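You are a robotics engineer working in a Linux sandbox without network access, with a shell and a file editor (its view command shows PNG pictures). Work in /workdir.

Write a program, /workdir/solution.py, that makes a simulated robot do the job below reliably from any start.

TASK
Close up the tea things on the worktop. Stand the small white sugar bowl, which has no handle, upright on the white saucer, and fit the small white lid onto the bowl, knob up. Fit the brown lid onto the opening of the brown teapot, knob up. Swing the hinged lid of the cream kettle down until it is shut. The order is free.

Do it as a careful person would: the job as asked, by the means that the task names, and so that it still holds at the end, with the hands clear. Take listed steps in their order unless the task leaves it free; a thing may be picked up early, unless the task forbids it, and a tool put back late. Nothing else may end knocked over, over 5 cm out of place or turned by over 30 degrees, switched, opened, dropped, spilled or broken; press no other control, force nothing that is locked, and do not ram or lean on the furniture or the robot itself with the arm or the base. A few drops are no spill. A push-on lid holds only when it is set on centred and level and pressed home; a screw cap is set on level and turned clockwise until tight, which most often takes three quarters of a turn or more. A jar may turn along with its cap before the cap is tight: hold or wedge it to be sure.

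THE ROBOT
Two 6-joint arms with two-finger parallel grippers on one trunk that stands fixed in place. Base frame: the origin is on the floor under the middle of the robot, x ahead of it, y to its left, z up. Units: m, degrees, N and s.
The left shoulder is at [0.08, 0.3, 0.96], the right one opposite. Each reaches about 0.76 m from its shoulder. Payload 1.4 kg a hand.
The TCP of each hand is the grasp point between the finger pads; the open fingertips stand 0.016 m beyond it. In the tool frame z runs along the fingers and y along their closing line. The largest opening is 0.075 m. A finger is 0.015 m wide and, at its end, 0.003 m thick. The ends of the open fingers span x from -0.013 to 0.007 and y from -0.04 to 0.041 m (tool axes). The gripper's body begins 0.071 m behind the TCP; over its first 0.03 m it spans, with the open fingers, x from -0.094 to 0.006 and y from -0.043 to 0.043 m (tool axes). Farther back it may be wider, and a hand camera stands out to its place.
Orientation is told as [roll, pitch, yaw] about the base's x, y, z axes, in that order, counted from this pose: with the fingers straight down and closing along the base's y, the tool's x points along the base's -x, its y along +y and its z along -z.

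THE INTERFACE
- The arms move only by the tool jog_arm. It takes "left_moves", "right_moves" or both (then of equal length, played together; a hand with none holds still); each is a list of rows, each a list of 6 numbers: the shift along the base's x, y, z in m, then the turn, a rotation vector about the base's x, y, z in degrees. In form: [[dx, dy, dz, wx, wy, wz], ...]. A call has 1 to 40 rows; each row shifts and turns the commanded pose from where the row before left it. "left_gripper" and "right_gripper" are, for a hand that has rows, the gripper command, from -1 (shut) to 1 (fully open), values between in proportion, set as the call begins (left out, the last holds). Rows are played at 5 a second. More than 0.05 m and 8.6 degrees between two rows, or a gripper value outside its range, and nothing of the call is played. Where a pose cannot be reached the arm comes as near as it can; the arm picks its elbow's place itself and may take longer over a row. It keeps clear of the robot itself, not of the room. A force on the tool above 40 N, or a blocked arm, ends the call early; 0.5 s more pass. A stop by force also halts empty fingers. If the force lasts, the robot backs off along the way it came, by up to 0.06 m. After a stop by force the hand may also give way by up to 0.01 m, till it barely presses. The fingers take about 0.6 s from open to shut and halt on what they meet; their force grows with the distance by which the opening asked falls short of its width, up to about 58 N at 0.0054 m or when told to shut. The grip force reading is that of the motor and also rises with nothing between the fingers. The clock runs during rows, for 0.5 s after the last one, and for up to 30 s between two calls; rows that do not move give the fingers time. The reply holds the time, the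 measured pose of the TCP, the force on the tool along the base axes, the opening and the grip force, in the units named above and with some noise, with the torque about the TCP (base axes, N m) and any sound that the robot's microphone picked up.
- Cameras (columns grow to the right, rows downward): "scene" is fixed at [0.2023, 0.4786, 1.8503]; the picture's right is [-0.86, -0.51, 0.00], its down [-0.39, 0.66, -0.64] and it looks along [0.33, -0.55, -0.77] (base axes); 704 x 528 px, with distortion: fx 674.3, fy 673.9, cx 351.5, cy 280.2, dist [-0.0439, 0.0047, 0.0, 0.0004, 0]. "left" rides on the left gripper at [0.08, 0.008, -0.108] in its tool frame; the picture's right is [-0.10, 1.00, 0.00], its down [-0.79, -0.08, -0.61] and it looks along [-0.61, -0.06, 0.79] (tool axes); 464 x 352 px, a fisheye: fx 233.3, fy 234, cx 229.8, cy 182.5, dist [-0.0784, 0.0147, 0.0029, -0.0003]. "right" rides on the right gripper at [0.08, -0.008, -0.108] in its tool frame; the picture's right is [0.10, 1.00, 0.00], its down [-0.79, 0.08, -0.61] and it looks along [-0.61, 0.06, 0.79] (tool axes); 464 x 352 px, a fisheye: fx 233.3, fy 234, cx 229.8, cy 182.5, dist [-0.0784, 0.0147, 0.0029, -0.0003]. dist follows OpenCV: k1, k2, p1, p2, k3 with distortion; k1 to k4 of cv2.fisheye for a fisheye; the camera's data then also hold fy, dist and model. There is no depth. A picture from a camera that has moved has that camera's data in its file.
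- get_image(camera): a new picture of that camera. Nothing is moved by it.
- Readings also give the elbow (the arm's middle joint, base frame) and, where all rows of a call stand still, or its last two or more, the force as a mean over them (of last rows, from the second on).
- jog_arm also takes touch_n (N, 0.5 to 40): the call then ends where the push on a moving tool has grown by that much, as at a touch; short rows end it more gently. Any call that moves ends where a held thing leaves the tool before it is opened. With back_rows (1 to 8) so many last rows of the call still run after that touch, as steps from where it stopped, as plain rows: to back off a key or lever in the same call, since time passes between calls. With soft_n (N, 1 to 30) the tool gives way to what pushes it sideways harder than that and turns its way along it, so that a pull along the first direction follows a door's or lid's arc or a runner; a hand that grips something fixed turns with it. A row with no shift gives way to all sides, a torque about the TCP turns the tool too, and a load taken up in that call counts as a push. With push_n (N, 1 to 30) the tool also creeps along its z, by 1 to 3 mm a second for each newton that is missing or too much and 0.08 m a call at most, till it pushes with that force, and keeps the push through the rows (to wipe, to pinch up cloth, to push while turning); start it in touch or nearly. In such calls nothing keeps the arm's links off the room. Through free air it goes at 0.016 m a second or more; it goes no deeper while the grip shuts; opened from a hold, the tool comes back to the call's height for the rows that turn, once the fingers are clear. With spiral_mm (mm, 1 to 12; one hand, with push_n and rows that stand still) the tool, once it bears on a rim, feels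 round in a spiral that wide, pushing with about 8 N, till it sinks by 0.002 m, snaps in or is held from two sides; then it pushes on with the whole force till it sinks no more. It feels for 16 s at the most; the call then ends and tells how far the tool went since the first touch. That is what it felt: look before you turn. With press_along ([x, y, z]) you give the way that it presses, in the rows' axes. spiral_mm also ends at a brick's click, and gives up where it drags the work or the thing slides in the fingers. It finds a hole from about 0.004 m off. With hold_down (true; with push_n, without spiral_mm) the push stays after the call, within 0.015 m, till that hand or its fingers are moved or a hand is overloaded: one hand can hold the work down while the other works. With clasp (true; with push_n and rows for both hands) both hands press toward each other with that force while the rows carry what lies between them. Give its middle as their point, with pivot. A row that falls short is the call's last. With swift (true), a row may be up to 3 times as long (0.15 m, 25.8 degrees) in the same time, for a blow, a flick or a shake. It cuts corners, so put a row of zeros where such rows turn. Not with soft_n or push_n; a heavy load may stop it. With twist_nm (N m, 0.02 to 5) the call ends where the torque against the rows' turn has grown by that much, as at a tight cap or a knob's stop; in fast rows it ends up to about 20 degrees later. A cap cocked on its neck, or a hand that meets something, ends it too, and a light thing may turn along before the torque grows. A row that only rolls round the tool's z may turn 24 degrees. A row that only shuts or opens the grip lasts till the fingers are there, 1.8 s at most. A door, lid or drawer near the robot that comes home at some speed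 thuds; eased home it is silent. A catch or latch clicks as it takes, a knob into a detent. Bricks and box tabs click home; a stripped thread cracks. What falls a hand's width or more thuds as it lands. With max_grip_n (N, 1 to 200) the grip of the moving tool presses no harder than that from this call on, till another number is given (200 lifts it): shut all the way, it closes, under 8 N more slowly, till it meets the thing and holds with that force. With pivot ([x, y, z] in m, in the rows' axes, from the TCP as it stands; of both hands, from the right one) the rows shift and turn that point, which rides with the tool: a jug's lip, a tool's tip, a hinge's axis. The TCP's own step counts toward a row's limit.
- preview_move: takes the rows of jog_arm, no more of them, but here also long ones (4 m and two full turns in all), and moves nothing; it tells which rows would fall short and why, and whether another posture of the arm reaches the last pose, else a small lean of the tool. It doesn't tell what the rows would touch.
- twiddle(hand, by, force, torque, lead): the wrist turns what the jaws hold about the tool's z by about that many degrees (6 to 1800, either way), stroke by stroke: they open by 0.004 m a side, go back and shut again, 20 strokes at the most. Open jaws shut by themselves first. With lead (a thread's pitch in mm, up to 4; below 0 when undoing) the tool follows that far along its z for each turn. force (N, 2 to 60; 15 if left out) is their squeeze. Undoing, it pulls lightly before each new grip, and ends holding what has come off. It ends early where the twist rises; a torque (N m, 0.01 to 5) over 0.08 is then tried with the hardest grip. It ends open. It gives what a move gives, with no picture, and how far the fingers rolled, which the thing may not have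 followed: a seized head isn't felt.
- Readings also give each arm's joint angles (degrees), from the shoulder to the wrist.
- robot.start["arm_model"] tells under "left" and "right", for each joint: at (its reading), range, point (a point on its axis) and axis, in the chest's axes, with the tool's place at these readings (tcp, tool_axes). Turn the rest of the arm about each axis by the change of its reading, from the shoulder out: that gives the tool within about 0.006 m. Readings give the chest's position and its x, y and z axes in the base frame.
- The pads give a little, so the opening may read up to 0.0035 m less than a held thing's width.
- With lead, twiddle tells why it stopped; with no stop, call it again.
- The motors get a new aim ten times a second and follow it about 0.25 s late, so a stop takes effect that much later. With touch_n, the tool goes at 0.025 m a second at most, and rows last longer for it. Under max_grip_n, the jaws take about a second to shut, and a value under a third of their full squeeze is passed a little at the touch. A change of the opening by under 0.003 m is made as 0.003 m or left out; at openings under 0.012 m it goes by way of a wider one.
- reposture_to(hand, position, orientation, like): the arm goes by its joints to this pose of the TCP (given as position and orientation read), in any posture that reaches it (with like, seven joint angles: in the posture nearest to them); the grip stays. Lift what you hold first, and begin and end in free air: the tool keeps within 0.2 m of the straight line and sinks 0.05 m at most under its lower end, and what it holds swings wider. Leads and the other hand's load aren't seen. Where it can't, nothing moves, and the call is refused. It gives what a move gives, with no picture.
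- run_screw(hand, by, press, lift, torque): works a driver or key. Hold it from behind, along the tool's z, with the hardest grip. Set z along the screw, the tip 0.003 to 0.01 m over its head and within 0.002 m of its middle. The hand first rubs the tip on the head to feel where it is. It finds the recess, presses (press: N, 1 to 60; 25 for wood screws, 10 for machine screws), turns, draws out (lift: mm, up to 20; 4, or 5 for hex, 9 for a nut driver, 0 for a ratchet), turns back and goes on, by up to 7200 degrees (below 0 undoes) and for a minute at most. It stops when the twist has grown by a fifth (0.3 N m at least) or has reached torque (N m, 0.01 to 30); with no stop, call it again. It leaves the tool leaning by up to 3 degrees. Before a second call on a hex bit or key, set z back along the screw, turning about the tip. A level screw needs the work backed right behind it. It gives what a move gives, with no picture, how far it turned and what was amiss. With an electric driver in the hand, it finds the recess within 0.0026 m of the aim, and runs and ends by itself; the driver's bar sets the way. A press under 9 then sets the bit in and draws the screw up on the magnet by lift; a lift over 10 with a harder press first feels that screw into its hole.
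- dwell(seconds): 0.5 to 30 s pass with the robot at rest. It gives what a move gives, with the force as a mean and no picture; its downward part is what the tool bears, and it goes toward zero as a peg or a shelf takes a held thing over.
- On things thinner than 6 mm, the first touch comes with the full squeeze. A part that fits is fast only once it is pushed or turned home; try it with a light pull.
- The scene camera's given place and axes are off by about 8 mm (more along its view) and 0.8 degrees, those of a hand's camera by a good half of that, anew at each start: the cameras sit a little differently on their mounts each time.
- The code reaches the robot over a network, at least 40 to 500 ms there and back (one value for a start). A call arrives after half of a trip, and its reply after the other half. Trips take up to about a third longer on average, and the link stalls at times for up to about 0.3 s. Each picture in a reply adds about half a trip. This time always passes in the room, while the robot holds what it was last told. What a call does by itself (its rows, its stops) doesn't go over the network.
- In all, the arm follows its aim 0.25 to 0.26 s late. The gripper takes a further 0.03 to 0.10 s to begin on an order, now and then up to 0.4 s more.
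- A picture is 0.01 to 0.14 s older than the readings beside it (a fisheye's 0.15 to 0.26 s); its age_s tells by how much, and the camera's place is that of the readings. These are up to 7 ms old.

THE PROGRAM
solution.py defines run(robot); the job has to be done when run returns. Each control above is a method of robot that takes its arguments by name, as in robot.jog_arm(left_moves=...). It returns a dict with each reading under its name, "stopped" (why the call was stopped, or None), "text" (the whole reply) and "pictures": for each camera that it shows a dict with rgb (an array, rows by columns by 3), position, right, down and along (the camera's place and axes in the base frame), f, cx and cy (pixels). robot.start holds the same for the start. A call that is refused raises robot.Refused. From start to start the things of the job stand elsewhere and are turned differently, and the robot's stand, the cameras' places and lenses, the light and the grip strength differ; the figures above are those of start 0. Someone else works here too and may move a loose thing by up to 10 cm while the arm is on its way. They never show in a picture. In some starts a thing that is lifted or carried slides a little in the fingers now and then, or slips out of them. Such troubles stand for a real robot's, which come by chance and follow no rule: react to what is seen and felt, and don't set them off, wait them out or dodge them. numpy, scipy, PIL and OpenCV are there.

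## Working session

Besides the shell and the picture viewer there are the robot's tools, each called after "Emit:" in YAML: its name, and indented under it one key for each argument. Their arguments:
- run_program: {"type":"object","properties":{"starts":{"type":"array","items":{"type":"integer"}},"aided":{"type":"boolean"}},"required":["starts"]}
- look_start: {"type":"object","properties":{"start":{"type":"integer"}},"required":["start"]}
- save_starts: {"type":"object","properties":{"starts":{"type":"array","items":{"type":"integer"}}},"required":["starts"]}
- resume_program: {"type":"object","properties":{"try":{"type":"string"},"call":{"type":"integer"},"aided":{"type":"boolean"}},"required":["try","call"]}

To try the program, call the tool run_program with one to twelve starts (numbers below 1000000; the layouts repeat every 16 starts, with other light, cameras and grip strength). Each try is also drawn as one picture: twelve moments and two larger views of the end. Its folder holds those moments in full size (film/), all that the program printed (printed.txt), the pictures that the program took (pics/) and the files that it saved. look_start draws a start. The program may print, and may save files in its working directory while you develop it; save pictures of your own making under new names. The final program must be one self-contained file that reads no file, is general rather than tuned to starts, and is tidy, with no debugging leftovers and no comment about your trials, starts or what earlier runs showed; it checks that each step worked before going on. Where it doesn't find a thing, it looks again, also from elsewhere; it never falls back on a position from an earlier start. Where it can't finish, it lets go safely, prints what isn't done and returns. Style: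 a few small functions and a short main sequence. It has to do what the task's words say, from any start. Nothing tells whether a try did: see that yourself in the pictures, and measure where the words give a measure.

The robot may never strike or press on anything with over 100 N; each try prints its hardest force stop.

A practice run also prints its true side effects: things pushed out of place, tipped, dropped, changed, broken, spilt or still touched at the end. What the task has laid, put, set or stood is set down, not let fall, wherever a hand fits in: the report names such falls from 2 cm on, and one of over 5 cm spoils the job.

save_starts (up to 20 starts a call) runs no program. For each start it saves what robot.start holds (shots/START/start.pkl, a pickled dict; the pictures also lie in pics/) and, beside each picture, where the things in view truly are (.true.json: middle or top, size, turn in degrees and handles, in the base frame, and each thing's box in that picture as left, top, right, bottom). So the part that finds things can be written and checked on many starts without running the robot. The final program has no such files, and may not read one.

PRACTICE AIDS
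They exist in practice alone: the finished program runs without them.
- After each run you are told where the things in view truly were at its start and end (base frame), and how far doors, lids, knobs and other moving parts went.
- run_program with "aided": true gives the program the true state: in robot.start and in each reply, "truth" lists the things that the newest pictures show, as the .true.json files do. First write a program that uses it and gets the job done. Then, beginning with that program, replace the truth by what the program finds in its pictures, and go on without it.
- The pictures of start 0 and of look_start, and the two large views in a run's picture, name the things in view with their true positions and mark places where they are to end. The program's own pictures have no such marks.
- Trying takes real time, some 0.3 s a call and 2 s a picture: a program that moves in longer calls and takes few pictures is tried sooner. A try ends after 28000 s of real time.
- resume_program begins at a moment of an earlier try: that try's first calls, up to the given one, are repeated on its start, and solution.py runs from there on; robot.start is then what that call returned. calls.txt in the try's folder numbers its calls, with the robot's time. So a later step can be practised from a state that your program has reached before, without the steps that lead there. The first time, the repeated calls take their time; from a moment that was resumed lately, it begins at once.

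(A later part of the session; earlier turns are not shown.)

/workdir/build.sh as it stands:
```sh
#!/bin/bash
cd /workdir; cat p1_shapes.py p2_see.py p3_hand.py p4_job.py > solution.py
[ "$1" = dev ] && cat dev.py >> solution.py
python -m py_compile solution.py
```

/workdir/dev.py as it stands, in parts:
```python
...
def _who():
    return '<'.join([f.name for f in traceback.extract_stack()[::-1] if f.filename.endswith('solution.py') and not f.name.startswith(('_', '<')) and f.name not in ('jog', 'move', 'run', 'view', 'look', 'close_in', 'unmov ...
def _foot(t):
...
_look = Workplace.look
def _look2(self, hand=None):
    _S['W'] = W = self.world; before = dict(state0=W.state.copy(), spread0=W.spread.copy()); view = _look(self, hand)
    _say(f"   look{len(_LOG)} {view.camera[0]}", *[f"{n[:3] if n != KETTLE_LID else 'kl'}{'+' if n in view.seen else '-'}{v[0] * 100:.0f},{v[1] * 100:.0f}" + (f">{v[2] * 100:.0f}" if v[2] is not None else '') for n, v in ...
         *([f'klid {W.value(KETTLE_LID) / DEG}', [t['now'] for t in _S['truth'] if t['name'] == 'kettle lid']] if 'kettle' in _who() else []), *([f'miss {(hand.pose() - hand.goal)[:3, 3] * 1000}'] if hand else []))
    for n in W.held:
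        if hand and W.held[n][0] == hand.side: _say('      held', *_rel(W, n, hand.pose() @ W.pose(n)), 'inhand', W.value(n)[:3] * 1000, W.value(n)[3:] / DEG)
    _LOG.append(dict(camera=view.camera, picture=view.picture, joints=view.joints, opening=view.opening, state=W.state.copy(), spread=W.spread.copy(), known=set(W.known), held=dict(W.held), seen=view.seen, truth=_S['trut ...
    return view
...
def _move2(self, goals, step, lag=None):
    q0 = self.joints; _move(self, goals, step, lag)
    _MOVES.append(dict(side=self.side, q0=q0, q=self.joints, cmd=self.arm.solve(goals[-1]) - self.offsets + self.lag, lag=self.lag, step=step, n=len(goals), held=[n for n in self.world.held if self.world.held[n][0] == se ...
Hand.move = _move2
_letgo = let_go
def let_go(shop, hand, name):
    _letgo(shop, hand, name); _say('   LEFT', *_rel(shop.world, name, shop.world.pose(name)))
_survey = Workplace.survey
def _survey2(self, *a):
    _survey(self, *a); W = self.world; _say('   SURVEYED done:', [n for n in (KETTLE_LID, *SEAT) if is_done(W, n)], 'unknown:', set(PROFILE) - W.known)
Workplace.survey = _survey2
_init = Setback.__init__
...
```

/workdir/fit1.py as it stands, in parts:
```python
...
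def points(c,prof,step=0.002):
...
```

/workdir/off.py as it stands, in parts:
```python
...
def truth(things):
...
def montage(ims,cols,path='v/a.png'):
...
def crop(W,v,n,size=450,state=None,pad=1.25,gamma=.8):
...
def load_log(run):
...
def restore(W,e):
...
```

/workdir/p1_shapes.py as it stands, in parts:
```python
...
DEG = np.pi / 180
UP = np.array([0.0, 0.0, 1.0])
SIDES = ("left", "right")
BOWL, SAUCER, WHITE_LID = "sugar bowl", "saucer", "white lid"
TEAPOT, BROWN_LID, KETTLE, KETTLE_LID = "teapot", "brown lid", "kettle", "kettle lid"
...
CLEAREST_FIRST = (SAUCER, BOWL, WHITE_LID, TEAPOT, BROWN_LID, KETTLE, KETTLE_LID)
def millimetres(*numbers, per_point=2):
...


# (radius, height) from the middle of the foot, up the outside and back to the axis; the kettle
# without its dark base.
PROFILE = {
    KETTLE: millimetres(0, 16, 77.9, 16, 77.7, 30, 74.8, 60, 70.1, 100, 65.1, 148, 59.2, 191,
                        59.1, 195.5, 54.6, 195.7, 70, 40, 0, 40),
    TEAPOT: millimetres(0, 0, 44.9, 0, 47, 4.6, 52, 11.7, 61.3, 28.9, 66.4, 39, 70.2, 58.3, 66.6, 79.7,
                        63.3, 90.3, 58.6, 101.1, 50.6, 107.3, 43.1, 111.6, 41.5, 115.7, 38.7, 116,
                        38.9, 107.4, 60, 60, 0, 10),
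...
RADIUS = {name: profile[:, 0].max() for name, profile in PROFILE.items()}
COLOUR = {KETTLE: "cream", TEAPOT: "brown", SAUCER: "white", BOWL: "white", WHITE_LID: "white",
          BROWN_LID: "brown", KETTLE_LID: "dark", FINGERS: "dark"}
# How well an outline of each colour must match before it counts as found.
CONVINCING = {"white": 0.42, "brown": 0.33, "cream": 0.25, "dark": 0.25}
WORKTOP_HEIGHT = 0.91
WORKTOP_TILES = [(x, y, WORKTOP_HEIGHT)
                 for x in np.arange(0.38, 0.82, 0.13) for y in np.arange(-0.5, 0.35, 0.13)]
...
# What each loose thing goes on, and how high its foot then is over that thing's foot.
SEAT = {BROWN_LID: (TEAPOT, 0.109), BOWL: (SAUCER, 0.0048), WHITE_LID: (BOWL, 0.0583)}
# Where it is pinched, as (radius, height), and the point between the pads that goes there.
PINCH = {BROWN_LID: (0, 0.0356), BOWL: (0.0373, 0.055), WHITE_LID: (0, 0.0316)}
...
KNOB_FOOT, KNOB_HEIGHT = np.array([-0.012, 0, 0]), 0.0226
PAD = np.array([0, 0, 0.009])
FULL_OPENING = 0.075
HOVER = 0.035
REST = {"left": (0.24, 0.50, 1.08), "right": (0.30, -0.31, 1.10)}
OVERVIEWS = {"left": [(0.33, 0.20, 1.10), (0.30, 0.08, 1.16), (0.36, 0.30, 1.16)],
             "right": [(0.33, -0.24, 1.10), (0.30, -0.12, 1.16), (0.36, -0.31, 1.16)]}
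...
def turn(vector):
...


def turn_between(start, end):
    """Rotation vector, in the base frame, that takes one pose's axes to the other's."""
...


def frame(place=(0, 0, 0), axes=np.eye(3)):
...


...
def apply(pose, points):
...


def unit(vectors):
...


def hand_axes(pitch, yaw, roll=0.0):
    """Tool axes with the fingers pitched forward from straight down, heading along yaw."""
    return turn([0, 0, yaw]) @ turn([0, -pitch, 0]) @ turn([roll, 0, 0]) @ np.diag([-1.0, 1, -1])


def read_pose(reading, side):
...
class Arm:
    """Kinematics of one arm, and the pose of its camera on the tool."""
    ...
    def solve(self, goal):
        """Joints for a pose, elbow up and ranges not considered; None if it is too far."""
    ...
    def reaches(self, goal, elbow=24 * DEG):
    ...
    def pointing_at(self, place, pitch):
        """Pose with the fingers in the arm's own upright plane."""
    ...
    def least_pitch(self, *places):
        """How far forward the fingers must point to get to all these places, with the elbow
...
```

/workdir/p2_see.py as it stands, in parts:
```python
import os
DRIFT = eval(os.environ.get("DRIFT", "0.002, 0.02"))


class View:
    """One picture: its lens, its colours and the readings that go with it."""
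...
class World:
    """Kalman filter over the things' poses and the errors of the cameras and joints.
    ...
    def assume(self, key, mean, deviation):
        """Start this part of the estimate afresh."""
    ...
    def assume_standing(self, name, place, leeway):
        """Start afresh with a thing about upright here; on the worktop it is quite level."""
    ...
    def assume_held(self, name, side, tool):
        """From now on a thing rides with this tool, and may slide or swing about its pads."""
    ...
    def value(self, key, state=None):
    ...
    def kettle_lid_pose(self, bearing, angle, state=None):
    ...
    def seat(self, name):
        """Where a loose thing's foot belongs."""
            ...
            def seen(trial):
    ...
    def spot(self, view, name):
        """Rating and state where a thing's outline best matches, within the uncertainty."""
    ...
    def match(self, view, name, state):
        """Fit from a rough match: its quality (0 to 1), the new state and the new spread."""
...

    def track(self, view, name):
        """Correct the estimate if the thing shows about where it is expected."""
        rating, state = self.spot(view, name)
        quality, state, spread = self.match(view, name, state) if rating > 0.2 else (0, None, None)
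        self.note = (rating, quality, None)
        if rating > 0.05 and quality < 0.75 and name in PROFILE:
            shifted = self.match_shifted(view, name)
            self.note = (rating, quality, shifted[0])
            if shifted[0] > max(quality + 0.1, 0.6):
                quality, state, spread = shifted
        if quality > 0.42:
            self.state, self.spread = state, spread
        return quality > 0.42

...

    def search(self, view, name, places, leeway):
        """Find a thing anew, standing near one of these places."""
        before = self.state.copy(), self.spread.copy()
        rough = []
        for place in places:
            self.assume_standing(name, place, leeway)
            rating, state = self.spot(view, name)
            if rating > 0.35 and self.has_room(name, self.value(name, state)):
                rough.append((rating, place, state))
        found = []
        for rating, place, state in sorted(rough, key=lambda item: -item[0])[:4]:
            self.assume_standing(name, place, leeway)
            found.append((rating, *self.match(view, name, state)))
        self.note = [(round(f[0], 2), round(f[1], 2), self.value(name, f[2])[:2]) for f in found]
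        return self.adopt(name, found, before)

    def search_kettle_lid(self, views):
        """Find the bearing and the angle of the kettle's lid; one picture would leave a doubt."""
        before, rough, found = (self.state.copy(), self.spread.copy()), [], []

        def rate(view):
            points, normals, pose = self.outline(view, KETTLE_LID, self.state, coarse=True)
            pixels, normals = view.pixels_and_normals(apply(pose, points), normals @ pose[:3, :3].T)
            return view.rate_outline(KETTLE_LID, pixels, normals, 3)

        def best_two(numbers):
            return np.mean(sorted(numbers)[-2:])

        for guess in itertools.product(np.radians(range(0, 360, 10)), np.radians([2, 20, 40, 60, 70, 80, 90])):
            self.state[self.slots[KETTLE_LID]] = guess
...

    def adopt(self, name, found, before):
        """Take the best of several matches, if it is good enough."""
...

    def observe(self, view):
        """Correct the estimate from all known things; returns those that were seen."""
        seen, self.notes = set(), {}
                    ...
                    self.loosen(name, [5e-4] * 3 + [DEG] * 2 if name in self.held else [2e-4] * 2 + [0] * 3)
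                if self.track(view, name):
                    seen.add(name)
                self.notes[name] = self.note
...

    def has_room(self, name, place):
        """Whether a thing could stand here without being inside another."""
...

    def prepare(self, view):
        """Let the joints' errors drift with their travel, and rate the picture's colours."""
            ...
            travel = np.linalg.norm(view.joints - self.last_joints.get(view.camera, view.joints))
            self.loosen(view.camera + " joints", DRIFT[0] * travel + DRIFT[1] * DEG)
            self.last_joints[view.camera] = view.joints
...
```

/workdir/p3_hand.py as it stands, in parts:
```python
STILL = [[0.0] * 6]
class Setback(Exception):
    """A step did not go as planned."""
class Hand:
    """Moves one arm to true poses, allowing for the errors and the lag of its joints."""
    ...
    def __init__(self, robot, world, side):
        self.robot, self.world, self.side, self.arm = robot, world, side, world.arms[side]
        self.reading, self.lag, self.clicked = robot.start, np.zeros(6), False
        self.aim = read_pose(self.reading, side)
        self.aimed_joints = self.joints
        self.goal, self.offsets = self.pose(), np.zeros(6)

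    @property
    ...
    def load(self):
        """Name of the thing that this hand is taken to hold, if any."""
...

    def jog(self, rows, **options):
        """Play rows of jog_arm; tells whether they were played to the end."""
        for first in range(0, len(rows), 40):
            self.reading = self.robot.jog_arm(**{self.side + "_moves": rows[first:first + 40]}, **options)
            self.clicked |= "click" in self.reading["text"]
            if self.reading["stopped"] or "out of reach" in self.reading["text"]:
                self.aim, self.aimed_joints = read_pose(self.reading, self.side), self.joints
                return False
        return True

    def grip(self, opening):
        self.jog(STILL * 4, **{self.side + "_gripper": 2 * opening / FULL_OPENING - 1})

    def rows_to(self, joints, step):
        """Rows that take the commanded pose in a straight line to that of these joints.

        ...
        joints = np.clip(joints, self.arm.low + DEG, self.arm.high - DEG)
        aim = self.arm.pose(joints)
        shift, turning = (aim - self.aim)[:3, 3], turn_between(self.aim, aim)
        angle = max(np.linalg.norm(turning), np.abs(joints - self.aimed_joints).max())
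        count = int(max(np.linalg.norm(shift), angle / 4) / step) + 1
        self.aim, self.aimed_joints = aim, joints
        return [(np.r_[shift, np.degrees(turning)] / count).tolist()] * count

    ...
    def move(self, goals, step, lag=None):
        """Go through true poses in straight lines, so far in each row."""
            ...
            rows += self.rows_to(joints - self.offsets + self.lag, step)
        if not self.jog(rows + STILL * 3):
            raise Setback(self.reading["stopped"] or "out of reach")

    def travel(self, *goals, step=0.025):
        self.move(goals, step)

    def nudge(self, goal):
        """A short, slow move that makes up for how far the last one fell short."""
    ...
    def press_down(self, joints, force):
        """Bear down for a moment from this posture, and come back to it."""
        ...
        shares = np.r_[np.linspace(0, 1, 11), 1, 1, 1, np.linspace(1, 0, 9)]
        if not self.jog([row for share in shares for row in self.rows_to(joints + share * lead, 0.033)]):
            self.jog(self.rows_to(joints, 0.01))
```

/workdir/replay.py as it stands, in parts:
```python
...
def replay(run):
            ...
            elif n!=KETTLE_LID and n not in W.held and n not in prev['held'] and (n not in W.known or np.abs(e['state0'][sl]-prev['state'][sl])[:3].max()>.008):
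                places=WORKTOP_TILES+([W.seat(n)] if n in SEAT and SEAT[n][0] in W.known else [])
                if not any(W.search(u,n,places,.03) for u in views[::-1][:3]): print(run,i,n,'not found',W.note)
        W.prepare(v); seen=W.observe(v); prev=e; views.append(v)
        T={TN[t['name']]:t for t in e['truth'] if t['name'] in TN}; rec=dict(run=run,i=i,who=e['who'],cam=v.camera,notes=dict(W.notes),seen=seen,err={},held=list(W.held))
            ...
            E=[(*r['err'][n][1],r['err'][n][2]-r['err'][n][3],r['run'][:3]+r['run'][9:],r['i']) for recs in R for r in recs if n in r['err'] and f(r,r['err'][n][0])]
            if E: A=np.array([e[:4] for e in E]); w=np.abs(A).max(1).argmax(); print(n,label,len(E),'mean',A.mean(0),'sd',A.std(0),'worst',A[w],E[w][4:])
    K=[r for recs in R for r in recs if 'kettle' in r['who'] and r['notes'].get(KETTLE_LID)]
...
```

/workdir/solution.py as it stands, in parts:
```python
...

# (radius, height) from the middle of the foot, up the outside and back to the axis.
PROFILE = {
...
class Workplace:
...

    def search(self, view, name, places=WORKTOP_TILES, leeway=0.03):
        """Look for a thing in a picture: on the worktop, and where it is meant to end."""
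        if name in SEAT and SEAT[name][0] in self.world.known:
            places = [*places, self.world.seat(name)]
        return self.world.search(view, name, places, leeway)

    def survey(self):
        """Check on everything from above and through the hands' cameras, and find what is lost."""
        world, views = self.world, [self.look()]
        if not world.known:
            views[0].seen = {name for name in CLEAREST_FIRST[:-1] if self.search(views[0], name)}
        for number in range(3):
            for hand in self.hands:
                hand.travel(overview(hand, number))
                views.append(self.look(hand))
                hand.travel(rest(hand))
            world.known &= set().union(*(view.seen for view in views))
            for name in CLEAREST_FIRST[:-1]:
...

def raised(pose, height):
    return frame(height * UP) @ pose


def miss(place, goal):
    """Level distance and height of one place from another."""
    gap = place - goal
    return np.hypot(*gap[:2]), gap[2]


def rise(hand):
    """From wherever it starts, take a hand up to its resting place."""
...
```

```bash
cd /workdir; python - <<'EOF'
s=open('p2_see.py').read()
s=s.replace('import os\nDRIFT = eval(os.environ.get("DRIFT", "0.002, 0.02"))\n','').replace("DRIFT[0] * travel + DRIFT[1] * DEG","0.003 * travel + 0.04 * DEG")
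s=s.replace('''    def track(self, view, name):
        """Correct the estimate if the thing shows about where it is expected."""''','''    def track(self, view, name, closely=False):
        """Correct the estimate if the thing shows about where it is expected."""''')
s=s.replace("if rating > 0.05 and quality < 0.75 and name in PROFILE:","if closely and rating > 0.05 and quality < 0.75:")
s=s.replace('''    def observe(self, view):
        """Correct the estimate from all known things; returns those that were seen."""''','''    def observe(self, view, target=None):
        """Correct the estimate from all known things; returns those that were seen."""''')
s=s.replace("                if self.track(view, name):\n                    seen.add(name)","                if self.track(view, name, closely=name == target or name in self.held):\n                    seen.add(name)")
a=s.index('    def has_room('); b=s.index('    def prepare(')
s=s[:a]+'''    def on_worktop(self, name):
        return name not in self.held and self.place(name)[2] < WORKTOP_HEIGHT + 0.002

    def has_room(self, name):
        """Whether a thing could stand where it is taken to be without being inside another."""
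        return not self.on_worktop(name) or all(
            miss(self.place(name), self.place(other))[0] > RADIUS[name] + RADIUS[other] - 0.02
            for other in self.known - {name} if self.on_worktop(other))

'''+s[b:]
a=s.index('    def search(self, view, name, places, leeway):'); b=s.index('    def search_kettle_lid(')
s=s[:a]+'''    def search(self, view, name, places=WORKTOP_TILES, leeway=0.03):
        """Find a thing anew: on the worktop near one of these places, or on its seat."""
        before, rough, found = (self.state.copy(), self.spread.copy()), [], []
        guesses = [(place, leeway) for place in places]
        if name in SEAT and SEAT[name][0] in self.known:
            guesses.append((self.seat(name), 0.01))
        for guess in guesses:
            self.assume_standing(name, *guess)
            rough.append((*self.spot(view, name), guess))
        for rating, state, guess in sorted(rough, key=lambda item: -item[0]):
            self.assume_standing(name, *guess)
            if rating > 0.35 and len(found) < 4 and self.has_room(name, state):
                found.append((rating, *self.match(view, name, state)))
        self.note = [(round(f[0], 2), round(f[1], 2), self.value(name, f[2])[:2]) for f in found]
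        return self.adopt(name, found, before)

'''+s[b:]
s=s.replace('''    def on_worktop(self, name):
        return name not in self.held and self.place(name)[2] < WORKTOP_HEIGHT + 0.002

    def has_room(self, name):
        """Whether a thing could stand where it is taken to be without being inside another."""
        return not self.on_worktop(name) or all(
            miss(self.place(name), self.place(other))[0] > RADIUS[name] + RADIUS[other] - 0.02
            for other in self.known - {name} if self.on_worktop(other))
''','''    def has_room(self, name, state):
        """Whether a thing could stand there without being inside another that stands as high."""
        others = self.known - {name} - set(self.held)
        gaps = {other: miss(self.pose(name, state)[:3, 3], self.place(other)) for other in others}
        return all(off > RADIUS[name] + RADIUS[other] - 0.02 or abs(high) > 0.002
                   for other, (off, high) in gaps.items())
''')
open('p2_see.py','w').write(s)

s=open('p1_shapes.py').read()
s=s.replace('''def hand_axes(''','''def raised(pose, height):
    return frame(height * UP) @ pose


def miss(place, goal):
    """Level distance and height of one place from another."""
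    gap = place - goal
    return np.hypot(*gap[:2]), gap[2]


def hand_axes(''',1)
open('p1_shapes.py','w').write(s)

s=open('p3_hand.py').read()
s=s.replace('''        self.reading, self.lag, self.clicked = robot.start, np.zeros(6), False
        self.aim = read_pose(self.reading, side)
        self.aimed_joints = self.joints
        self.goal, self.offsets = self.pose(), np.zeros(6)
''','''        self.reading, self.heard_click, self.trail = robot.start, False, []
        self.aim, self.goal, self.offsets, self.lag = self.joints, self.pose(), np.zeros(6), np.zeros(6)
''')
a=s.index('    def jog(self'); b=s.index('    def grip(self')
s=s[:a]+'''    def jog(self, rows, **options):
        """Play rows of jog_arm; returns why they were not played to the end, if so."""
        for first in range(0, len(rows), 40):
            try:
                self.reading = self.robot.jog_arm(**{self.side + "_moves": rows[first:first + 40]}, **options)
                trouble = self.reading["stopped"] or ("out of reach" in self.reading["text"] and "out of reach")
                self.heard_click |= "click" in self.reading["text"]
            except self.robot.Refused as refusal:
                trouble = f"refused: {refusal}"
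            if trouble:
                self.aim = self.joints
                return trouble
        return None

'''+s[b:]
s=s.replace('''        aim = self.arm.pose(joints)
        shift, turning = (aim - self.aim)[:3, 3], turn_between(self.aim, aim)
        angle = max(np.linalg.norm(turning), np.abs(joints - self.aimed_joints).max())
        count = int(max(np.linalg.norm(shift), angle / 4) / step) + 1
        self.aim, self.aimed_joints = aim, joints
''','''        start, end = self.arm.pose(self.aim), self.arm.pose(joints)
        shift, turning = (end - start)[:3, 3], turn_between(start, end)
        angle = max(np.linalg.norm(turning), np.abs(joints - self.aim).max())
        count = int(max(np.linalg.norm(shift), angle / 4) / step) + 1
        self.aim = joints
''')
s=s.replace('''        if not self.jog(rows + STILL * 3):
            raise Setback(self.reading["stopped"] or "out of reach")

    def travel(self, *goals, step=0.025):
        self.move(goals, step)
''','''        if trouble := self.jog(rows + STILL * 3):
            raise Setback(trouble)

    def travel(self, *goals, step=0.025):
        """Move through free air. Where the arm comes to rest tells where it is truly aimed."""
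        self.move(goals, step)
        self.aim = self.aim + 0.6 * (self.joints + self.lag - self.aim)
''')
s=s.replace("        if not self.jog([row for share","        if self.jog([row for share")
open('p3_hand.py','w').write(s)
EOF
cat > p4_job.py <<'EOF'


class Workplace:
    """The two hands and the cameras, and the ways to look for things with them."""

    def __init__(self, robot):
        self.robot, self.latched = robot, False
        self.world = World({side: Arm(robot.start, side) for side in SIDES})
        self.hands = [Hand(robot, self.world, side) for side in SIDES]

    def look(self, hand=None, target=None):
        """Take a picture with a hand's camera, or with the scene's, and learn from it."""
        view = hand.view() if hand else View("scene", self.robot.get_image(camera="scene")["pictures"]["scene"])
        self.world.prepare(view)
        view.seen = self.world.observe(view, target)
        return view

    def sees(self, hand, name):
        return name in self.look(hand, name).seen

    def survey(self):
        """Check on everything from above and through the hands' cameras, and find what is lost."""
        world, views = self.world, [self.look()]
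        if not world.known:
            views[0].seen = {name for name in CLEAREST_FIRST[:-1] if world.search(views[0], name)}
        for number in range(3):
            for hand in self.hands:
                hand.travel(overview(hand, number))
                views.append(self.look(hand))
                hand.travel(rest(hand))
            world.known &= set().union(*(view.seen for view in views))
            for name, view in itertools.product(CLEAREST_FIRST[:-1], views[-2:] + views[:1]):
                if name not in world.known and world.search(view, name):
                    view.seen.add(name)
            if KETTLE in world.known and KETTLE_LID not in world.known and world.search_kettle_lid(views):
                views[0].seen.add(KETTLE_LID)
            if len(world.known) == len(PROFILE):
                break

    def follow(self, hand, name):
        """Look at a thing; if it is not where it was, find it again nearby."""
        if self.sees(hand, name):
            return
        x, y, _ = self.world.place(name)
        steps = np.arange(-0.1, 0.11, 0.05)
        nearby = [(x + dx, y + dy, WORKTOP_HEIGHT) for dx in steps for dy in steps]
        if not any(self.world.search(self.look(eye), name, nearby, 0.012) for eye in (hand, None)):
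            raise Setback(f"lost sight of the {name}")


def rest(hand):
    return hand.arm.pointing_at(np.array(REST[hand.side]), 32 * DEG)


def overview(hand, number=0):
    return hand.arm.pointing_at(np.array(OVERVIEWS[hand.side][number]), 32 * DEG)


def close_in(hand, goal, point, stages, all_well):
    """Bring a point of the tool to its goal by stages, looking after every move.

    A stage is a distance still to go and how far the point may be off there, sideways and in
    height. Returns False as soon as a look shows that something is amiss.
    """
    for distance, sideways, upward in stages:
        for number in range(12):
            hand.nudge(goal(distance))
            if not all_well():
                return False
            off, high = miss(apply(hand.pose(), point()), apply(goal(distance), point()))
            if max(off / sideways, abs(high) / upward) < max(1, number / 5):
                break
        else:
            raise Setback("the hand does not get to its goal")
    return True


def grip_point(world, hand, name, pose):
    """Where to pinch a thing in a pose: a lid's knob, or the freer side of the bowl's rim."""
    radius, height = PINCH[name]
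    sideways = turn(hand.arm.heading(world.place(name)) * UP)[:, 1]
    room = [min((np.linalg.norm(world.place(name) + sign * radius * sideways - world.place(other))
                 for other in world.known & {KETTLE, TEAPOT}), default=1) for sign in (1, -1)]
    radius *= 1 if room[0] > room[1] else -1
    middle = apply(pose, height * UP)
    heading = hand.arm.heading(middle) + np.arcsin(radius / miss(middle, hand.arm.points[0])[0])
    return middle + radius * turn(heading * UP)[:, 1]


def carrying_pitch(world, hand, name):
    """The least forward pitch of the fingers with which a hand gets a thing to its seat."""
    ends = [grip_point(world, hand, name, pose) for pose in (world.pose(name), frame(world.seat(name)))]
    top = max(end[2] for end in ends) + HOVER
    return hand.arm.least_pitch(*ends, *(np.r_[end[:2], top] for end in ends))


def come_down_on(shop, hand, name):
    """Bring the open fingers round a thing; if it is moved meanwhile, back off and return False."""
    world, pitch = shop.world, carrying_pitch(shop.world, hand, name)
    if pitch > 66 * DEG:
        raise Setback(f"the {name} or its place is out of reach")

    def above(height):
        place = grip_point(world, hand, name, world.pose(name)) + height * UP
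        return hand.arm.pointing_at(place, pitch) @ frame(-PAD)

    entry = above(HOVER) @ frame(-0.035 * UP)
    hand.travel(entry)
    stages = [(0.035, 0.006, 0.01), (0.018, 0.004, 0.006), (0.006, 0.003, 0.006), (0, 0.002, 0.002)]
    if shop.sees(hand, name) and close_in(hand, above, lambda: PAD, stages, lambda: shop.sees(hand, name)):
        return True
    hand.travel(entry)
    return False


def pick_up(shop, hand, name):
    hand.travel(overview(hand))
    hand.grip(0.032 if name == BOWL else 0.045)
    for _ in range(4):
        shop.follow(hand, name)
        if come_down_on(shop, hand, name):
            break
    else:
        raise Setback(f"the {name} keeps moving")
    hand.grip(0)
    hand.trail = [hand.pose()]
    shop.world.assume_held(name, hand.side, hand.pose())
    check_hold(shop, hand)


def check_hold(shop, hand, target=None):
    """See that the load is still between the fingers, and how; tells whether the target shows."""
    if hand.opening < 0.002:
        raise Setback("there is nothing between the fingers")
    return target in shop.look(hand, target).seen


def foot(hand):
    """Where the held thing's foot is."""
    return apply(hand.pose(), hand.world.place(hand.load))


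def holding_at(hand, place):
    """Tool pose that has the held thing upright at a place, or as nearly so as the arm can."""
    held = hand.world.pose(hand.load)
    up = held[:3, 2]
    ahead = unit(UP - up[2] * up)
    axes = level = np.array([ahead, np.cross(up, ahead), up])
    for _ in range(3):
        axes = turn(hand.arm.heading(place - axes @ held[:3, 3]) * UP) @ level
    for extra in np.radians(range(12)):
        tipped = turn(-extra * axes[:, 1]) @ axes
        pose = frame(place - tipped @ held[:3, 3], tipped)
        if hand.arm.reaches(pose, elbow=14 * DEG):
            break
    return pose


def carry(shop, hand, place):
    """Lift the held thing clear of what lies on its way, and take it over a place."""
    world, name, start = shop.world, hand.load, foot(hand)
    way = np.linspace(start, place, 20)[:, :2]
    tops = [world.place(other)[2] + PROFILE[other][:, 1].max() + 0.022
            for other in set(PROFILE) - {name, KETTLE, KETTLE_LID}
            if np.linalg.norm(way - world.place(other)[:2], axis=1).min() < RADIUS[name] + RADIUS[other] + 0.01]
    level = max(place[2] + HOVER, *tops, WORKTOP_HEIGHT + 0.045)
    for goal in ([*start[:2], level], [*place[:2], level]):
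        hand.travel(holding_at(hand, np.array(goal)), step=0.012)
        hand.trail.append(hand.goal)
        check_hold(shop, hand)


def lower_onto_seat(shop, hand, name):
    """Lower the held thing, centring it on the way; tells whether it has come to sit."""
    world, base = shop.world, SEAT[name][0]

    def above(height):
        return holding_at(hand, world.seat(name) + height * UP)

    def all_well():
        return check_hold(shop, hand, base)

    stages = [(0.028, 0.003, 0.01), (0.016, 0.0025 if name == BOWL else 0.0013, 0.005)]
    if not (all_well() and close_in(hand, above, lambda: world.place(name), stages, all_well)):
        return False
    for _ in range(3):
        hand.nudge(above(-0.003))
        all_well()
        off, high = miss(foot(hand), world.seat(name))
        if high < 0.0025:
            return off < PLAY[name]
    return False


def set_down(shop, hand, name):
    for _ in range(4):
        carry(shop, hand, shop.world.seat(name))
        if lower_onto_seat(shop, hand, name):
            return let_go(shop, hand)
        hand.travel(hand.trail[-1], step=0.012)
        shop.follow(hand, SEAT[name][0])
    raise Setback(f"the {name} would not sit")


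def let_go(shop, hand):
    """Open the fingers, draw them back and see how the thing has come to rest."""
    name, place = hand.load, foot(hand)
    hand.grip(hand.opening + 0.02)
    shop.world.assume_standing(name, place, 0.003)
    for distance in (0.035, 0.03):
        hand.travel(hand.pose() @ frame(-distance * UP), step=0.008)
        shop.look(hand, name)


def put_on(shop, name):
    """Put a loose thing on its seat, with the hand that gets at both places best."""
    world = shop.world
    hand = min(shop.hands, key=lambda hand: (carrying_pitch(world, hand, name),
                                             np.linalg.norm(hand.arm.points[0] - world.place(name))))
    pick_up(shop, hand, name)
    set_down(shop, hand, name)


def tip_kettle_lid(shop, hand):
    """Sweep the side of the shut fingers along the lid's arc, till it drops onto its catch."""
    world = shop.world

    def beside(angle, gap, back=0.0):
        lid = world.kettle_lid_pose(world.value(KETTLE_LID)[0], angle)
        near = np.sign(lid[:3, 1] @ (hand.arm.points[0] - lid[:3, 3]))
        place = apply(lid, np.array([-0.018, near * (0.046 + back), 0.011 + gap]))
        return hand.arm.pointing_at(place, hand.arm.least_pitch(place))

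    for back in (0.14, 0.06):
        hand.travel(beside(world.value(KETTLE_LID)[1], 0.025, back))
        if not shop.look(hand, KETTLE_LID).seen & {KETTLE, KETTLE_LID}:
            raise Setback("the kettle is not where it was")
    hand.grip(0)
    bearing, angle = world.value(KETTLE_LID)
    hand.travel(beside(angle, 0.025))
    hand.travel(*(beside(part, 0.003) for part in np.linspace(angle, 15 * DEG, 7)), step=0.008)
    hand.travel(beside(15 * DEG, 0.01, 0.06), step=0.015)
    world.assume(KETTLE_LID, [bearing, 3 * DEG], [2 * DEG, 2 * DEG])


def latch_kettle_lid(shop, hand):
    """Take the lid by its knob, so that the fingers cannot slide off, and press till it clicks."""
    world = shop.world

    def knob():
        return apply(world.pose(KETTLE_LID), KNOB_FOOT + KNOB_HEIGHT * UP)

    def at_knob(distance):
        pose = hand.arm.pointing_at(knob(), pitch) @ frame(-PAD - distance * UP)
        return raised(pose, min(0.02, distance / 3))

    pitch = hand.arm.least_pitch(knob()) - 2 * DEG
    hand.grip(0.05)
    hand.travel(at_knob(0.08))
    if not shop.sees(hand, KETTLE_LID):
        raise Setback("the kettle's lid has not come down")
    stages = [(0.04, 0.01, 0.01), (0.018, 0.005, 0.005), (0, 0.004, 0.003)]
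    close_in(hand, at_knob, lambda: PAD, stages, lambda: shop.look(hand))
    hand.grip(0)
    joints = hand.joints
    for force in (5, 8, 11, 14, 18, 23, 30):
        if hand.opening > 0.015 and not hand.heard_click:
            hand.press_down(joints, force)
    shop.latched = hand.heard_click
    hand.grip(0.05)
    hand.travel(at_knob(0.03), at_knob(0.08), step=0.01)
    world.assume(KETTLE_LID, [world.value(KETTLE_LID)[0], 0 if shop.latched else 2 * DEG], 2 * DEG)
    if not shop.latched:
        raise Setback("the kettle's lid has not clicked")


def shut_kettle(shop, lid):
    """Shut the lid with the hand on the side of its hinge."""
    bearing, angle = shop.world.value(lid)
    hand = max(shop.hands, key=lambda hand: turn(bearing * UP)[:, 0] @ hand.arm.points[0])
    hand.heard_click = False
    hand.travel(overview(hand))
    if angle > 12 * DEG:
        tip_kettle_lid(shop, hand)
    latch_kettle_lid(shop, hand)


def rise(hand):
    """From wherever it starts, take a hand up to its resting place."""
    x, y, z = hand.pose()[:3, 3]
    if z < 1.0:
        hand.travel(hand.arm.pointing_at(np.array([x - 0.03, y, 1.03]), 20 * DEG))
    hand.travel(rest(hand))


def withdraw(shop, hand):
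    """Set what a hand still holds back where it came from, and take the hand out of the way."""
    if hand.load and hand.opening > 0.002:
        hand.travel(*hand.trail[::-1], raised(hand.trail[0], -0.003), step=0.01)
        let_go(shop, hand)
    if name := hand.load:
        shop.world.assume_standing(name, foot(hand), 0.03)
        shop.world.known.discard(name)
    if np.linalg.norm((hand.pose() - rest(hand))[:3, 3]) > 0.04:
        hand.grip(max(hand.opening, 0.03))
        back = hand.pose() @ frame(-0.03 * UP)
        hand.travel(back, raised(back, max(0, 1.06 - back[2, 3])), overview(hand), rest(hand))
        hand.grip(FULL_OPENING)


def is_found(world, name):
    """Whether both a lid or the bowl and the thing that it goes on are known."""
    return {name, KETTLE if name == KETTLE_LID else SEAT[name][0]} <= world.known


def is_done(shop, name):
    """Whether the kettle's lid is latched, or a loose thing rests level and centred on its seat."""
    world = shop.world
    if name == KETTLE_LID:
        return shop.latched and world.value(name)[1] < 6 * DEG
    if name in world.held or not is_found(world, name):
        return False
    off, high = miss(world.place(name), world.seat(name))
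    tilt = np.arccos(min(1, world.pose(name)[:3, 2] @ world.pose(SEAT[name][0])[:3, 2]))
    return off < PLAY[name] and abs(high) < 0.0025 and tilt < 3 * DEG


def next_step(shop, tries_left):
    """The first thing that is still to be done and can be tried now, if any."""
    return next((name for name, left in tries_left.items()
                 if left and is_found(shop.world, name) and not is_done(shop, name)
                 and (name != WHITE_LID or is_done(shop, BOWL))), None)


def attempt(step, *arguments):
    try:
        step(*arguments)
    except Setback as reason:
        print(f"{step.__name__}: {reason}")


def run(robot):
    shop = Workplace(robot)
    tries_left = dict.fromkeys((KETTLE_LID, BROWN_LID, BOWL, WHITE_LID), 4)
    for hand in shop.hands:
        attempt(rise, hand)
    attempt(shop.survey)
    while name := next_step(shop, tries_left):
        tries_left[name] -= 1
        attempt(shut_kettle if name == KETTLE_LID else put_on, shop, name)
        for hand in shop.hands:
            attempt(withdraw, shop, hand)
        attempt(shop.survey)
    not_done = [name for name in tries_left if not is_done(shop, name)]
    print("Not done: " + ", ".join(not_done) if not_done else "All done.")
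EOF
python - <<'EOF'
s=open('/workdir/p1_shapes.py').read()
s=s.replace("SEAT = {BROWN_LID: (TEAPOT, 0.109), BOWL: (SAUCER, 0.0048), WHITE_LID: (BOWL, 0.0583)}","SEAT = {BROWN_LID: (TEAPOT, 0.1083), BOWL: (SAUCER, 0.005), WHITE_LID: (BOWL, 0.0583)}\n# How far off the middle of its seat it may seem when it sits well.\nPLAY = {BROWN_LID: 0.007, BOWL: 0.01, WHITE_LID: 0.007}")
open('/workdir/p1_shapes.py','w').write(s)
s=open('/workdir/dev.py').read()
s=s.replace("def _look2(self, hand=None):","def _look2(self, hand=None, target=None):").replace("view = _look(self, hand)","view = _look(self, hand, target)").replace("who=_who(), wood","who=_who(), target=target, wood")
s=s.replace("'close_in', 'unmoved', 'keep_in_sight', 'put_on', 'shut_kettle'","'close_in', 'all_well', 'sees', 'check_hold', 'attempt', 'put_on', 'shut_kettle'")
s=s.replace("def let_go(shop, hand, name):\n    _letgo(shop, hand, name);","def let_go(shop, hand):\n    name = hand.load; _letgo(shop, hand);").replace("is_done(W, n)","is_done(self, n)")
s=s.replace("Workplace.survey = _survey2","Workplace.survey = _survey2; _survey2.__name__ = 'survey'")
s=s.replace("cmd=self.arm.solve(goals[-1]) - self.offsets + self.lag","cmd=self.aim")
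open('/workdir/dev.py','w').write(s)
s=open('/workdir/replay.py').read()
s=s.replace("places=WORKTOP_TILES+([W.seat(n)] if n in SEAT and SEAT[n][0] in W.known else [])","places=WORKTOP_TILES").replace("seen=W.observe(v)","seen=W.observe(v,e.get('target'))")
s=s.replace("            if E: A=","            if E and label=='seated': Z=np.array([(r['err'][n][0]+r['err'][n][1])[2] for recs in R for r in recs if n in r['err'] and f(r,r['err'][n][0])]); print('   est height',Z.mean().round(1),Z.min().round(1),Z.max().round(1))\n            if E: A=")
open('/workdir/replay.py','w').write(s)
EOF
./build.sh dev; export OMP_NUM_THREADS=1 OPENBLAS_NUM_THREADS=1; python replay.py 021 022
```

```text
brown lid held near 57 mean [ 0.9  0.2 -0.7  0.2] sd [0.5 0.7 0.4 0.6] worst [ 1.9  0.1 -0.6  0.7] ('0223', 23)
   est height 0.2 -1.2 0.9
brown lid seated 532 mean [ 1.  -0.3 -0.8  0.9] sd [0.8 1.1 0.3 0.4] worst [ 0.5  3.5 -0.6  2. ] ('0227', 66)
sugar bowl held near 51 mean [ 0.3  0.1  0.4 -0. ] sd [0.5 0.4 0.4 0.4] worst [ 1.5  0.2 -0.4  0.4] ('0222', 81)
   est height 0.2 -0.3 1.0
sugar bowl seated 292 mean [0.1 0.  0.7 0.2] sd [0.4 0.3 0.2 0.1] worst [0.  0.9 1.5 0.1] ('0211', 50)
white lid held near 108 mean [ 0.5 -0.1 -0.7 -0.3] sd [0.4 0.5 0.5 0.6] worst [ 0.7  0.8 -0.2 -2.6] ('0211', 74)
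   est height -0.3 -0.9 0.2
white lid seated 35 mean [ 0.2 -0.6 -0.3  0.7] sd [0.5 0.5 0.3 0.2] worst [ 0.2 -1.3 -0.6  0.7] ('0222', 103)
kettle step: lid seen 0.74 kettle seen 0.74 angle err [ 0.1 81.8  3.2  0.4 81.8 81.8  0.7  0.6  0.5]
kettle err at 3rd look [[[-1.0, 2.0]], [[0.0, 0.0]], [[-5.0, 10.0]], [[-1.0, 1.0]], [[-1.0, 0.0]], [[-1.0, 1.0]], [[-1.0, 1.0]], [[-8.0, 4.0]], [[-0.0, -0.0]]]
mean quality 0.7853 shifted 8 of 4049
```

```bash
cd /workdir; python - <<'EOF'
exec(open('/workdir/off.py').read())
np.set_printoptions(precision=1)
R=pickle.load(open('replay.pkl','rb')); st,L,W=load_log('021_start5')
for run in ('021_start5','022_start7','022_start4'):
  for r in R[run][:4]:
    print(run[4:],r['i'],r['cam'],{k[:3]+k[-1]:(int(v[0]*100),int(v[1]*100)) for k,v in r['notes'].items() if v and 'kettle' in k},r['kerr'],r['klid'])
EOF
cat > t26.py <<'EOF'
# scene search on the saved starts: errors of each thing after removing the common camera error
exec(open('off.py').read())
from multiprocessing import Pool
def go(n):
    st=pickle.load(open(f'shots/{n}/start.pkl','rb')); W=World({k:Arm(st,k) for k in SIDES}); v=View('scene',st['pictures']['scene']); W.prepare(v)
    d=json.load(open(glob.glob(f'shots/{n}/**/*scene*.true.json',recursive=True)[0])); d=d if isinstance(d,list) else d['things']; T=truth(d); ok={}
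    for name in CLEAREST_FIRST[:-1]: ok[name]=W.search(v,name); note=W.note
    E={k:(W.place(k)-T[k])[:2]*1000 for k in T if ok[k]}; m=np.mean([E[k] for k in E if k!=KETTLE],0)
    return n,[k for k in ok if not ok[k]],(E.get(KETTLE,m+99)-m).round(),[(float(a),float(b),((c-T[KETTLE][:2])*1000-m).round().tolist()) for a,b,c in note],crop(W,v,KETTLE,300,pad=1.5)
with Pool(2) as p: R=p.map(go,range(20))
for r in R: print(*r[:3],r[3] if np.abs(r[2]).max()>4 else r[3][0][:2])
montage([r[4] for r in sorted(R,key=lambda r:-np.abs(r[2]).max())[:4]],4)
EOF
OMP_NUM_THREADS=1 python t26.py
```

```text
start5 0 scene {} [] (array([0., 0.]), [81.8])
start5 1 left {'kete': (48, 44)} [array([-5.1, 10. , -0.4])] (array([0., 0.]), [81.8])
start5 2 right {'kete': (45, 51)} [array([-4.8,  9.9, -0.4])] (array([0., 0.]), [81.8])
start5 3 left {'kete': (54, 66), 'ketd': (67, 54)} [array([-4.9,  7.8, -0.4])] (array([87.5, 78.6]), [81.8])
start7 0 scene {} [] (array([0., 0.]), [81.8])
start7 1 left {'kete': (51, 57)} [array([-7.6,  3.5, -0.2])] (array([0., 0.]), [81.8])
start7 2 right {'kete': (42, 38)} [array([-7.7,  3.6, -0.2])] (array([0., 0.]), [81.8])
start7 3 left {'kete': (59, 59), 'ketd': (62, 62)} [array([-6. ,  2.4, -0.1])] (array([89.1, 81.2]), [81.8])
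start4 0 scene {} [] (array([0., 0.]), [81.8])
start4 1 left {'kete': (51, 71)} [array([-0.4,  1.1, -0.3])] (array([0., 0.]), [81.8])
start4 2 right {'kete': (25, 40)} [array([-0.6,  1.1, -0.3])] (array([0., 0.]), [81.8])
start4 3 left {'kete': (62, 75)} [array([-0.2,  0.5, -0.3])] (array([0., 0.]), [81.8])
0 [] [-2.  1.] (0.63, 0.71)
1 [] [ 2. -0.] (0.63, 0.7)
2 ['sugar bowl'] [-61.  12.] [(0.59, 0.67, [-61.0, 12.0]), (0.41, 0.43, [-461.0, 16.0]), (0.4, 0.3, [11.0, -52.0]), (0.36, 0.35, [-141.0, -485.0])]
3 [] [0. 0.] (0.65, 0.72)
4 ['sugar bowl', 'white lid'] [-3.  2.] (0.54, 0.59)
5 [] [-5.  7.] [(0.58, 0.61, [0.0, 10.0]), (0.58, 0.61, [7.0, 10.0]), (0.57, 0.64, [-5.0, 7.0]), (0.46, 0.43, [16.0, -11.0])]
6 [] [-1. -0.] (0.65, 0.66)
7 [] [-43.  16.] [(0.65, 0.64, [-43.0, 16.0]), (0.63, 0.64, [-48.0, 16.0]), (0.38, 0.25, [52.0, -56.0]), (0.37, 0.35, [-68.0, 35.0])]
8 [] [ 1. -0.] (0.62, 0.67)
9 [] [-2.  4.] (0.62, 0.61)
10 [] [-23.   2.] [(0.65, 0.68, [-23.0, 2.0]), (0.65, 0.61, [-30.0, 8.0]), (0.64, 0.67, [-28.0, 9.0]), (0.47, 0.69, [-23.0, 9.0])]
11 [] [-35.  19.] [(0.62, 0.67, [-35.0, 26.0]), (0.62, 0.67, [-35.0, 19.0]), (0.39, 0.29, [-470.0, 72.0]), (0.37, 0.21, [-439.0, 217.0])]
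12 [] [-40.  23.] [(0.62, 0.59, [-40.0, 23.0]), (0.61, 0.59, [-29.0, 8.0]), (0.61, 0.59, [-40.0, 17.0]), (0.35, 0.27, [21.0, -86.0])]
13 [] [-38.  29.] [(0.64, 0.73, [-38.0, 29.0]), (0.63, 0.73, [-32.0, 22.0]), (0.62, 0.72, [-38.0, 22.0]), (0.36, 0.31, [-140.0, -515.0])]
14 [] [-1.  2.] (0.63, 0.63)
15 [] [1. 2.] (0.63, 0.71)
16 [] [-1.  1.] (0.63, 0.73)
17 [] [1. 1.] (0.66, 0.74)
18 ['teapot'] [-50.   1.] [(0.62, 0.67, [-50.0, 1.0]), (0.62, 0.67, [-55.0, 0.0]), (0.61, 0.67, [-54.0, 6.0])]
19 [] [-2. -0.] (0.63, 0.66)
```

View /workdir/v/a.png

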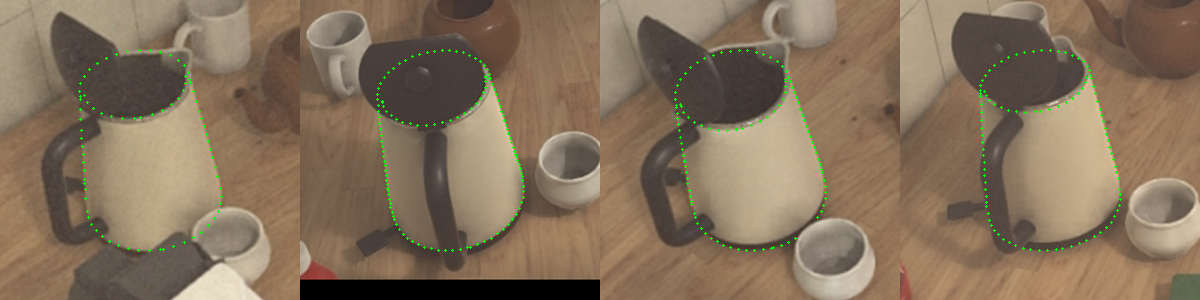

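```bash
cd /workdir; cat > t26.py <<'EOF'
# scene search on the saved starts: errors of each thing after removing the common camera error
exec(open('off.py').read())
from multiprocessing import Pool
import os
mode=os.environ.get('M','')
if 'b' in mode: PROFILE[KETTLE]=np.r_[millimetres(0,0,77,0,77,16),PROFILE[KETTLE][1:]]
if 'l' in mode:
    _rc=View.rate_colours
    def rc(self,wood): _rc(self,wood); self.likeness['cream']=self.likeness['cream']*expit(((self.tone-wood)[...,0]+.45)/.12)
    View.rate_colours=rc
def go(n):
    st=pickle.load(open(f'shots/{n}/start.pkl','rb')) if isinstance(n,int) else None
    if st: pic=st['pictures']['scene']; d=json.load(open(glob.glob(f'shots/{n}/**/*scene*.true.json',recursive=True)[0])); d=d if isinstance(d,list) else d['things']
    else: st,L,_=load_log(n[0]); e=[e for e in L if e['camera']=='scene'][n[1]]; pic,d=e['picture'],e['truth']
    W=World({k:Arm(st,k) for k in SIDES}); v=View('scene',pic); W.prepare(v); T=truth(d); ok={}
    for name in CLEAREST_FIRST[:-1]: ok[name]=W.search(v,name); note=W.note
    E={k:(W.place(k)-T[k])[:2]*1000 for k in T if ok[k]}; m=np.median([E[k] for k in E if k!=KETTLE],0)
    return n,[k for k in ok if not ok[k] or k in E and k!=KETTLE and np.abs(E[k]-m).max()>15],int(np.linalg.norm(E.get(KETTLE,m+99)-m)),max([a*b for a,b,c in note],default=0),max([a*b for a,b,c in note if np.linalg.norm(c-T[KETTLE][:2])>.05],default=0)
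runs=[os.path.basename(r) for r in sorted(glob.glob('runs/02[12]*'))]
with Pool(2) as p: R=p.map(go,list(range(20))+[(r,k) for r in runs for k in (0,1)])
print(mode,'kettle err',[r[2] for r in R],'score min %.2f'%min(r[3] for r in R),'false max %.2f'%max(r[4] for r in R))
if not mode: print([r[:2] for r in R if r[1]])
EOF
for m in "" l b bl; do M=$m OMP_NUM_THREADS=1 python t26.py; done
```

```text
 kettle err [2, 1, 2, 0, 3, 10, 1, 8, 0, 5, 0, 0, 17, 5, 1, 2, 2, 1, 0, 1, 3, 1, 0, 2, 11, 0, 0, 1, 0, 1, 0, 1, 1, 0, 7, 1, 0, 0] score min 0.32 false max 0.45
[(2, ['sugar bowl', 'white lid']), (4, ['sugar bowl', 'white lid']), (7, ['white lid']), (10, ['white lid']), (11, ['white lid']), (12, ['white lid']), (13, ['white lid']), (18, ['white lid', 'teapot']), (('022_start4', 0), ['white lid']), (('022_start4', 1), ['white lid'])]
l kettle err [2, 2, 2, 0, 3, 0, 1, 0, 1, 5, 1, 0, 3, 4, 1, 2, 2, 0, 0, 1, 2, 1, 0, 2, 1, 0, 0, 1, 0, 0, 0, 1, 1, 0, 2, 1, 0, 0] score min 0.30 false max 0.44
b kettle err [2, 2, 2, 0, 6, 1, 0, 0, 0, 6, 1, 1, 3, 4, 1, 2, 2, 1, 0, 0, 2, 1, 1, 3, 0, 0, 0, 1, 0, 1, 0, 1, 1, 0, 2, 2, 0, 0] score min 0.29 false max 0.18
bl kettle err [2, 2, 2, 0, 140, 1, 0, 0, 1, 6, 1, 0, 3, 4, 1, 2, 2, 1, 0, 0, 2, 1, 1, 3, 0, 0, 0, 1, 1, 1, 0, 1, 1, 0, 1, 2, 0, 0] score min 0.21 false max 0.17
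```

```bash
cd /workdir; python - <<'EOF'
s=open('p1_shapes.py').read()
s=s.replace("KETTLE: millimetres(0, 16, 77.9, 16, 77.7, 30, 74.8, 60, 70.1, 100, 65.1, 148, 59.2, 191,\n                        59.1","KETTLE: millimetres(0, 0, 77, 0, 77, 16, 77.9, 16, 77.7, 30, 74.8, 60, 70.1, 100, 65.1, 148,\n                        59.2, 191, 59.1")
s=s.replace(" and back to the axis; the kettle\n# without its dark base."," and back to the axis.").replace('"cream": 0.25','"cream": 0.23')
open('p1_shapes.py','w').write(s)
EOF
cat > t27.py <<'EOF'
# searches from scratch in single survey views: scores of right and wrong finds
exec(open('off.py').read())
from multiprocessing import Pool
import os
def go(run):
    st,L,W=load_log(run); out=[]
    idx=[i for i,e in enumerate(L) if 'survey' in e['who'] and len(e['known'])>=5]; idx=idx[:3]+idx[6:9]+idx[-3:]
    for i in idx:
        e=L[i]
        for name in CLEAREST_FIRST[:-1]:
            if name not in e['known']: continue
            v=restore(W,e); right=W.place(name).copy(); W.known.discard(name); W.search(v,name); vis=name in e['seen']
            sc=lambda f:max([a*b for a,b,c in W.note if f(np.linalg.norm(c-right[:2]))],default=0)
            out.append((name,v.camera[0],vis,sc(lambda d:d<.008),sc(lambda d:d>.015),run[2]+run[9:],i))
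    return out
runs=[os.path.basename(r) for p in sys.argv[1:] for r in sorted(glob.glob(f'runs/{p}*'))]
with Pool(2) as p: R=sum(p.map(go,runs),[])
for name in CLEAREST_FIRST[:-1]:
    for cam in ('s','lr'):
        A=[r for r in R if r[0]==name and r[1] in cam]; c=CONVINCING[COLOUR[name]]
        print(name,cam,'found',sum(r[3]>max(c,r[4]) for r in A),'of',sum(r[2] for r in A),'visible; right pctl',np.percentile([r[3] for r in A if r[2]],[10,50]).round(2),'false max %.2f'%max(r[4] for r in A),'WRONG',[(round(float(r[4]),2),*r[5:]) for r in A if r[4]>max(c,r[3])])
EOF
OMP_NUM_THREADS=1 python t27.py 021 022_start[23678]
```

```text
saucer s found 22 of 22 visible; right pctl [0.74 0.81] false max 0.24 WRONG []
saucer lr found 50 of 50 visible; right pctl [0.71 0.85] false max 0.43 WRONG []
sugar bowl s found 20 of 20 visible; right pctl [0.54 0.61] false max 0.34 WRONG []
sugar bowl lr found 50 of 50 visible; right pctl [0.51 0.6 ] false max 0.30 WRONG []
white lid s found 21 of 21 visible; right pctl [0.54 0.72] false max 0.48 WRONG []
white lid lr found 48 of 48 visible; right pctl [0.61 0.72] false max 0.41 WRONG []
teapot s found 20 of 22 visible; right pctl [0.38 0.43] false max 0.16 WRONG []
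teapot lr found 38 of 47 visible; right pctl [0.24 0.53] false max 0.28 WRONG []
brown lid s found 7 of 22 visible; right pctl [0.26 0.29] false max 0.38 WRONG []
brown lid lr found 29 of 32 visible; right pctl [0.35 0.54] false max 0.54 WRONG [(0.43, '11', 33), (0.51, '11', 78), (0.54, '15', 40), (0.5, '15', 89), (0.51, '22', 105), (0.5, '23', 30), (0.54, '23', 89), (0.41, '26', 33), (0.44, '26', 160), (0.51, '27', 30), (0.53, '27', 70), (0.51, '28', 32), (0.5, '28', 95)]
kettle s found 22 of 22 visible; right pctl [0.46 0.56] false max 0.25 WRONG []
kettle lr found 44 of 44 visible; right pctl [0.34 0.4 ] false max 0.37 WRONG [(0.28, '23', 1)]
```

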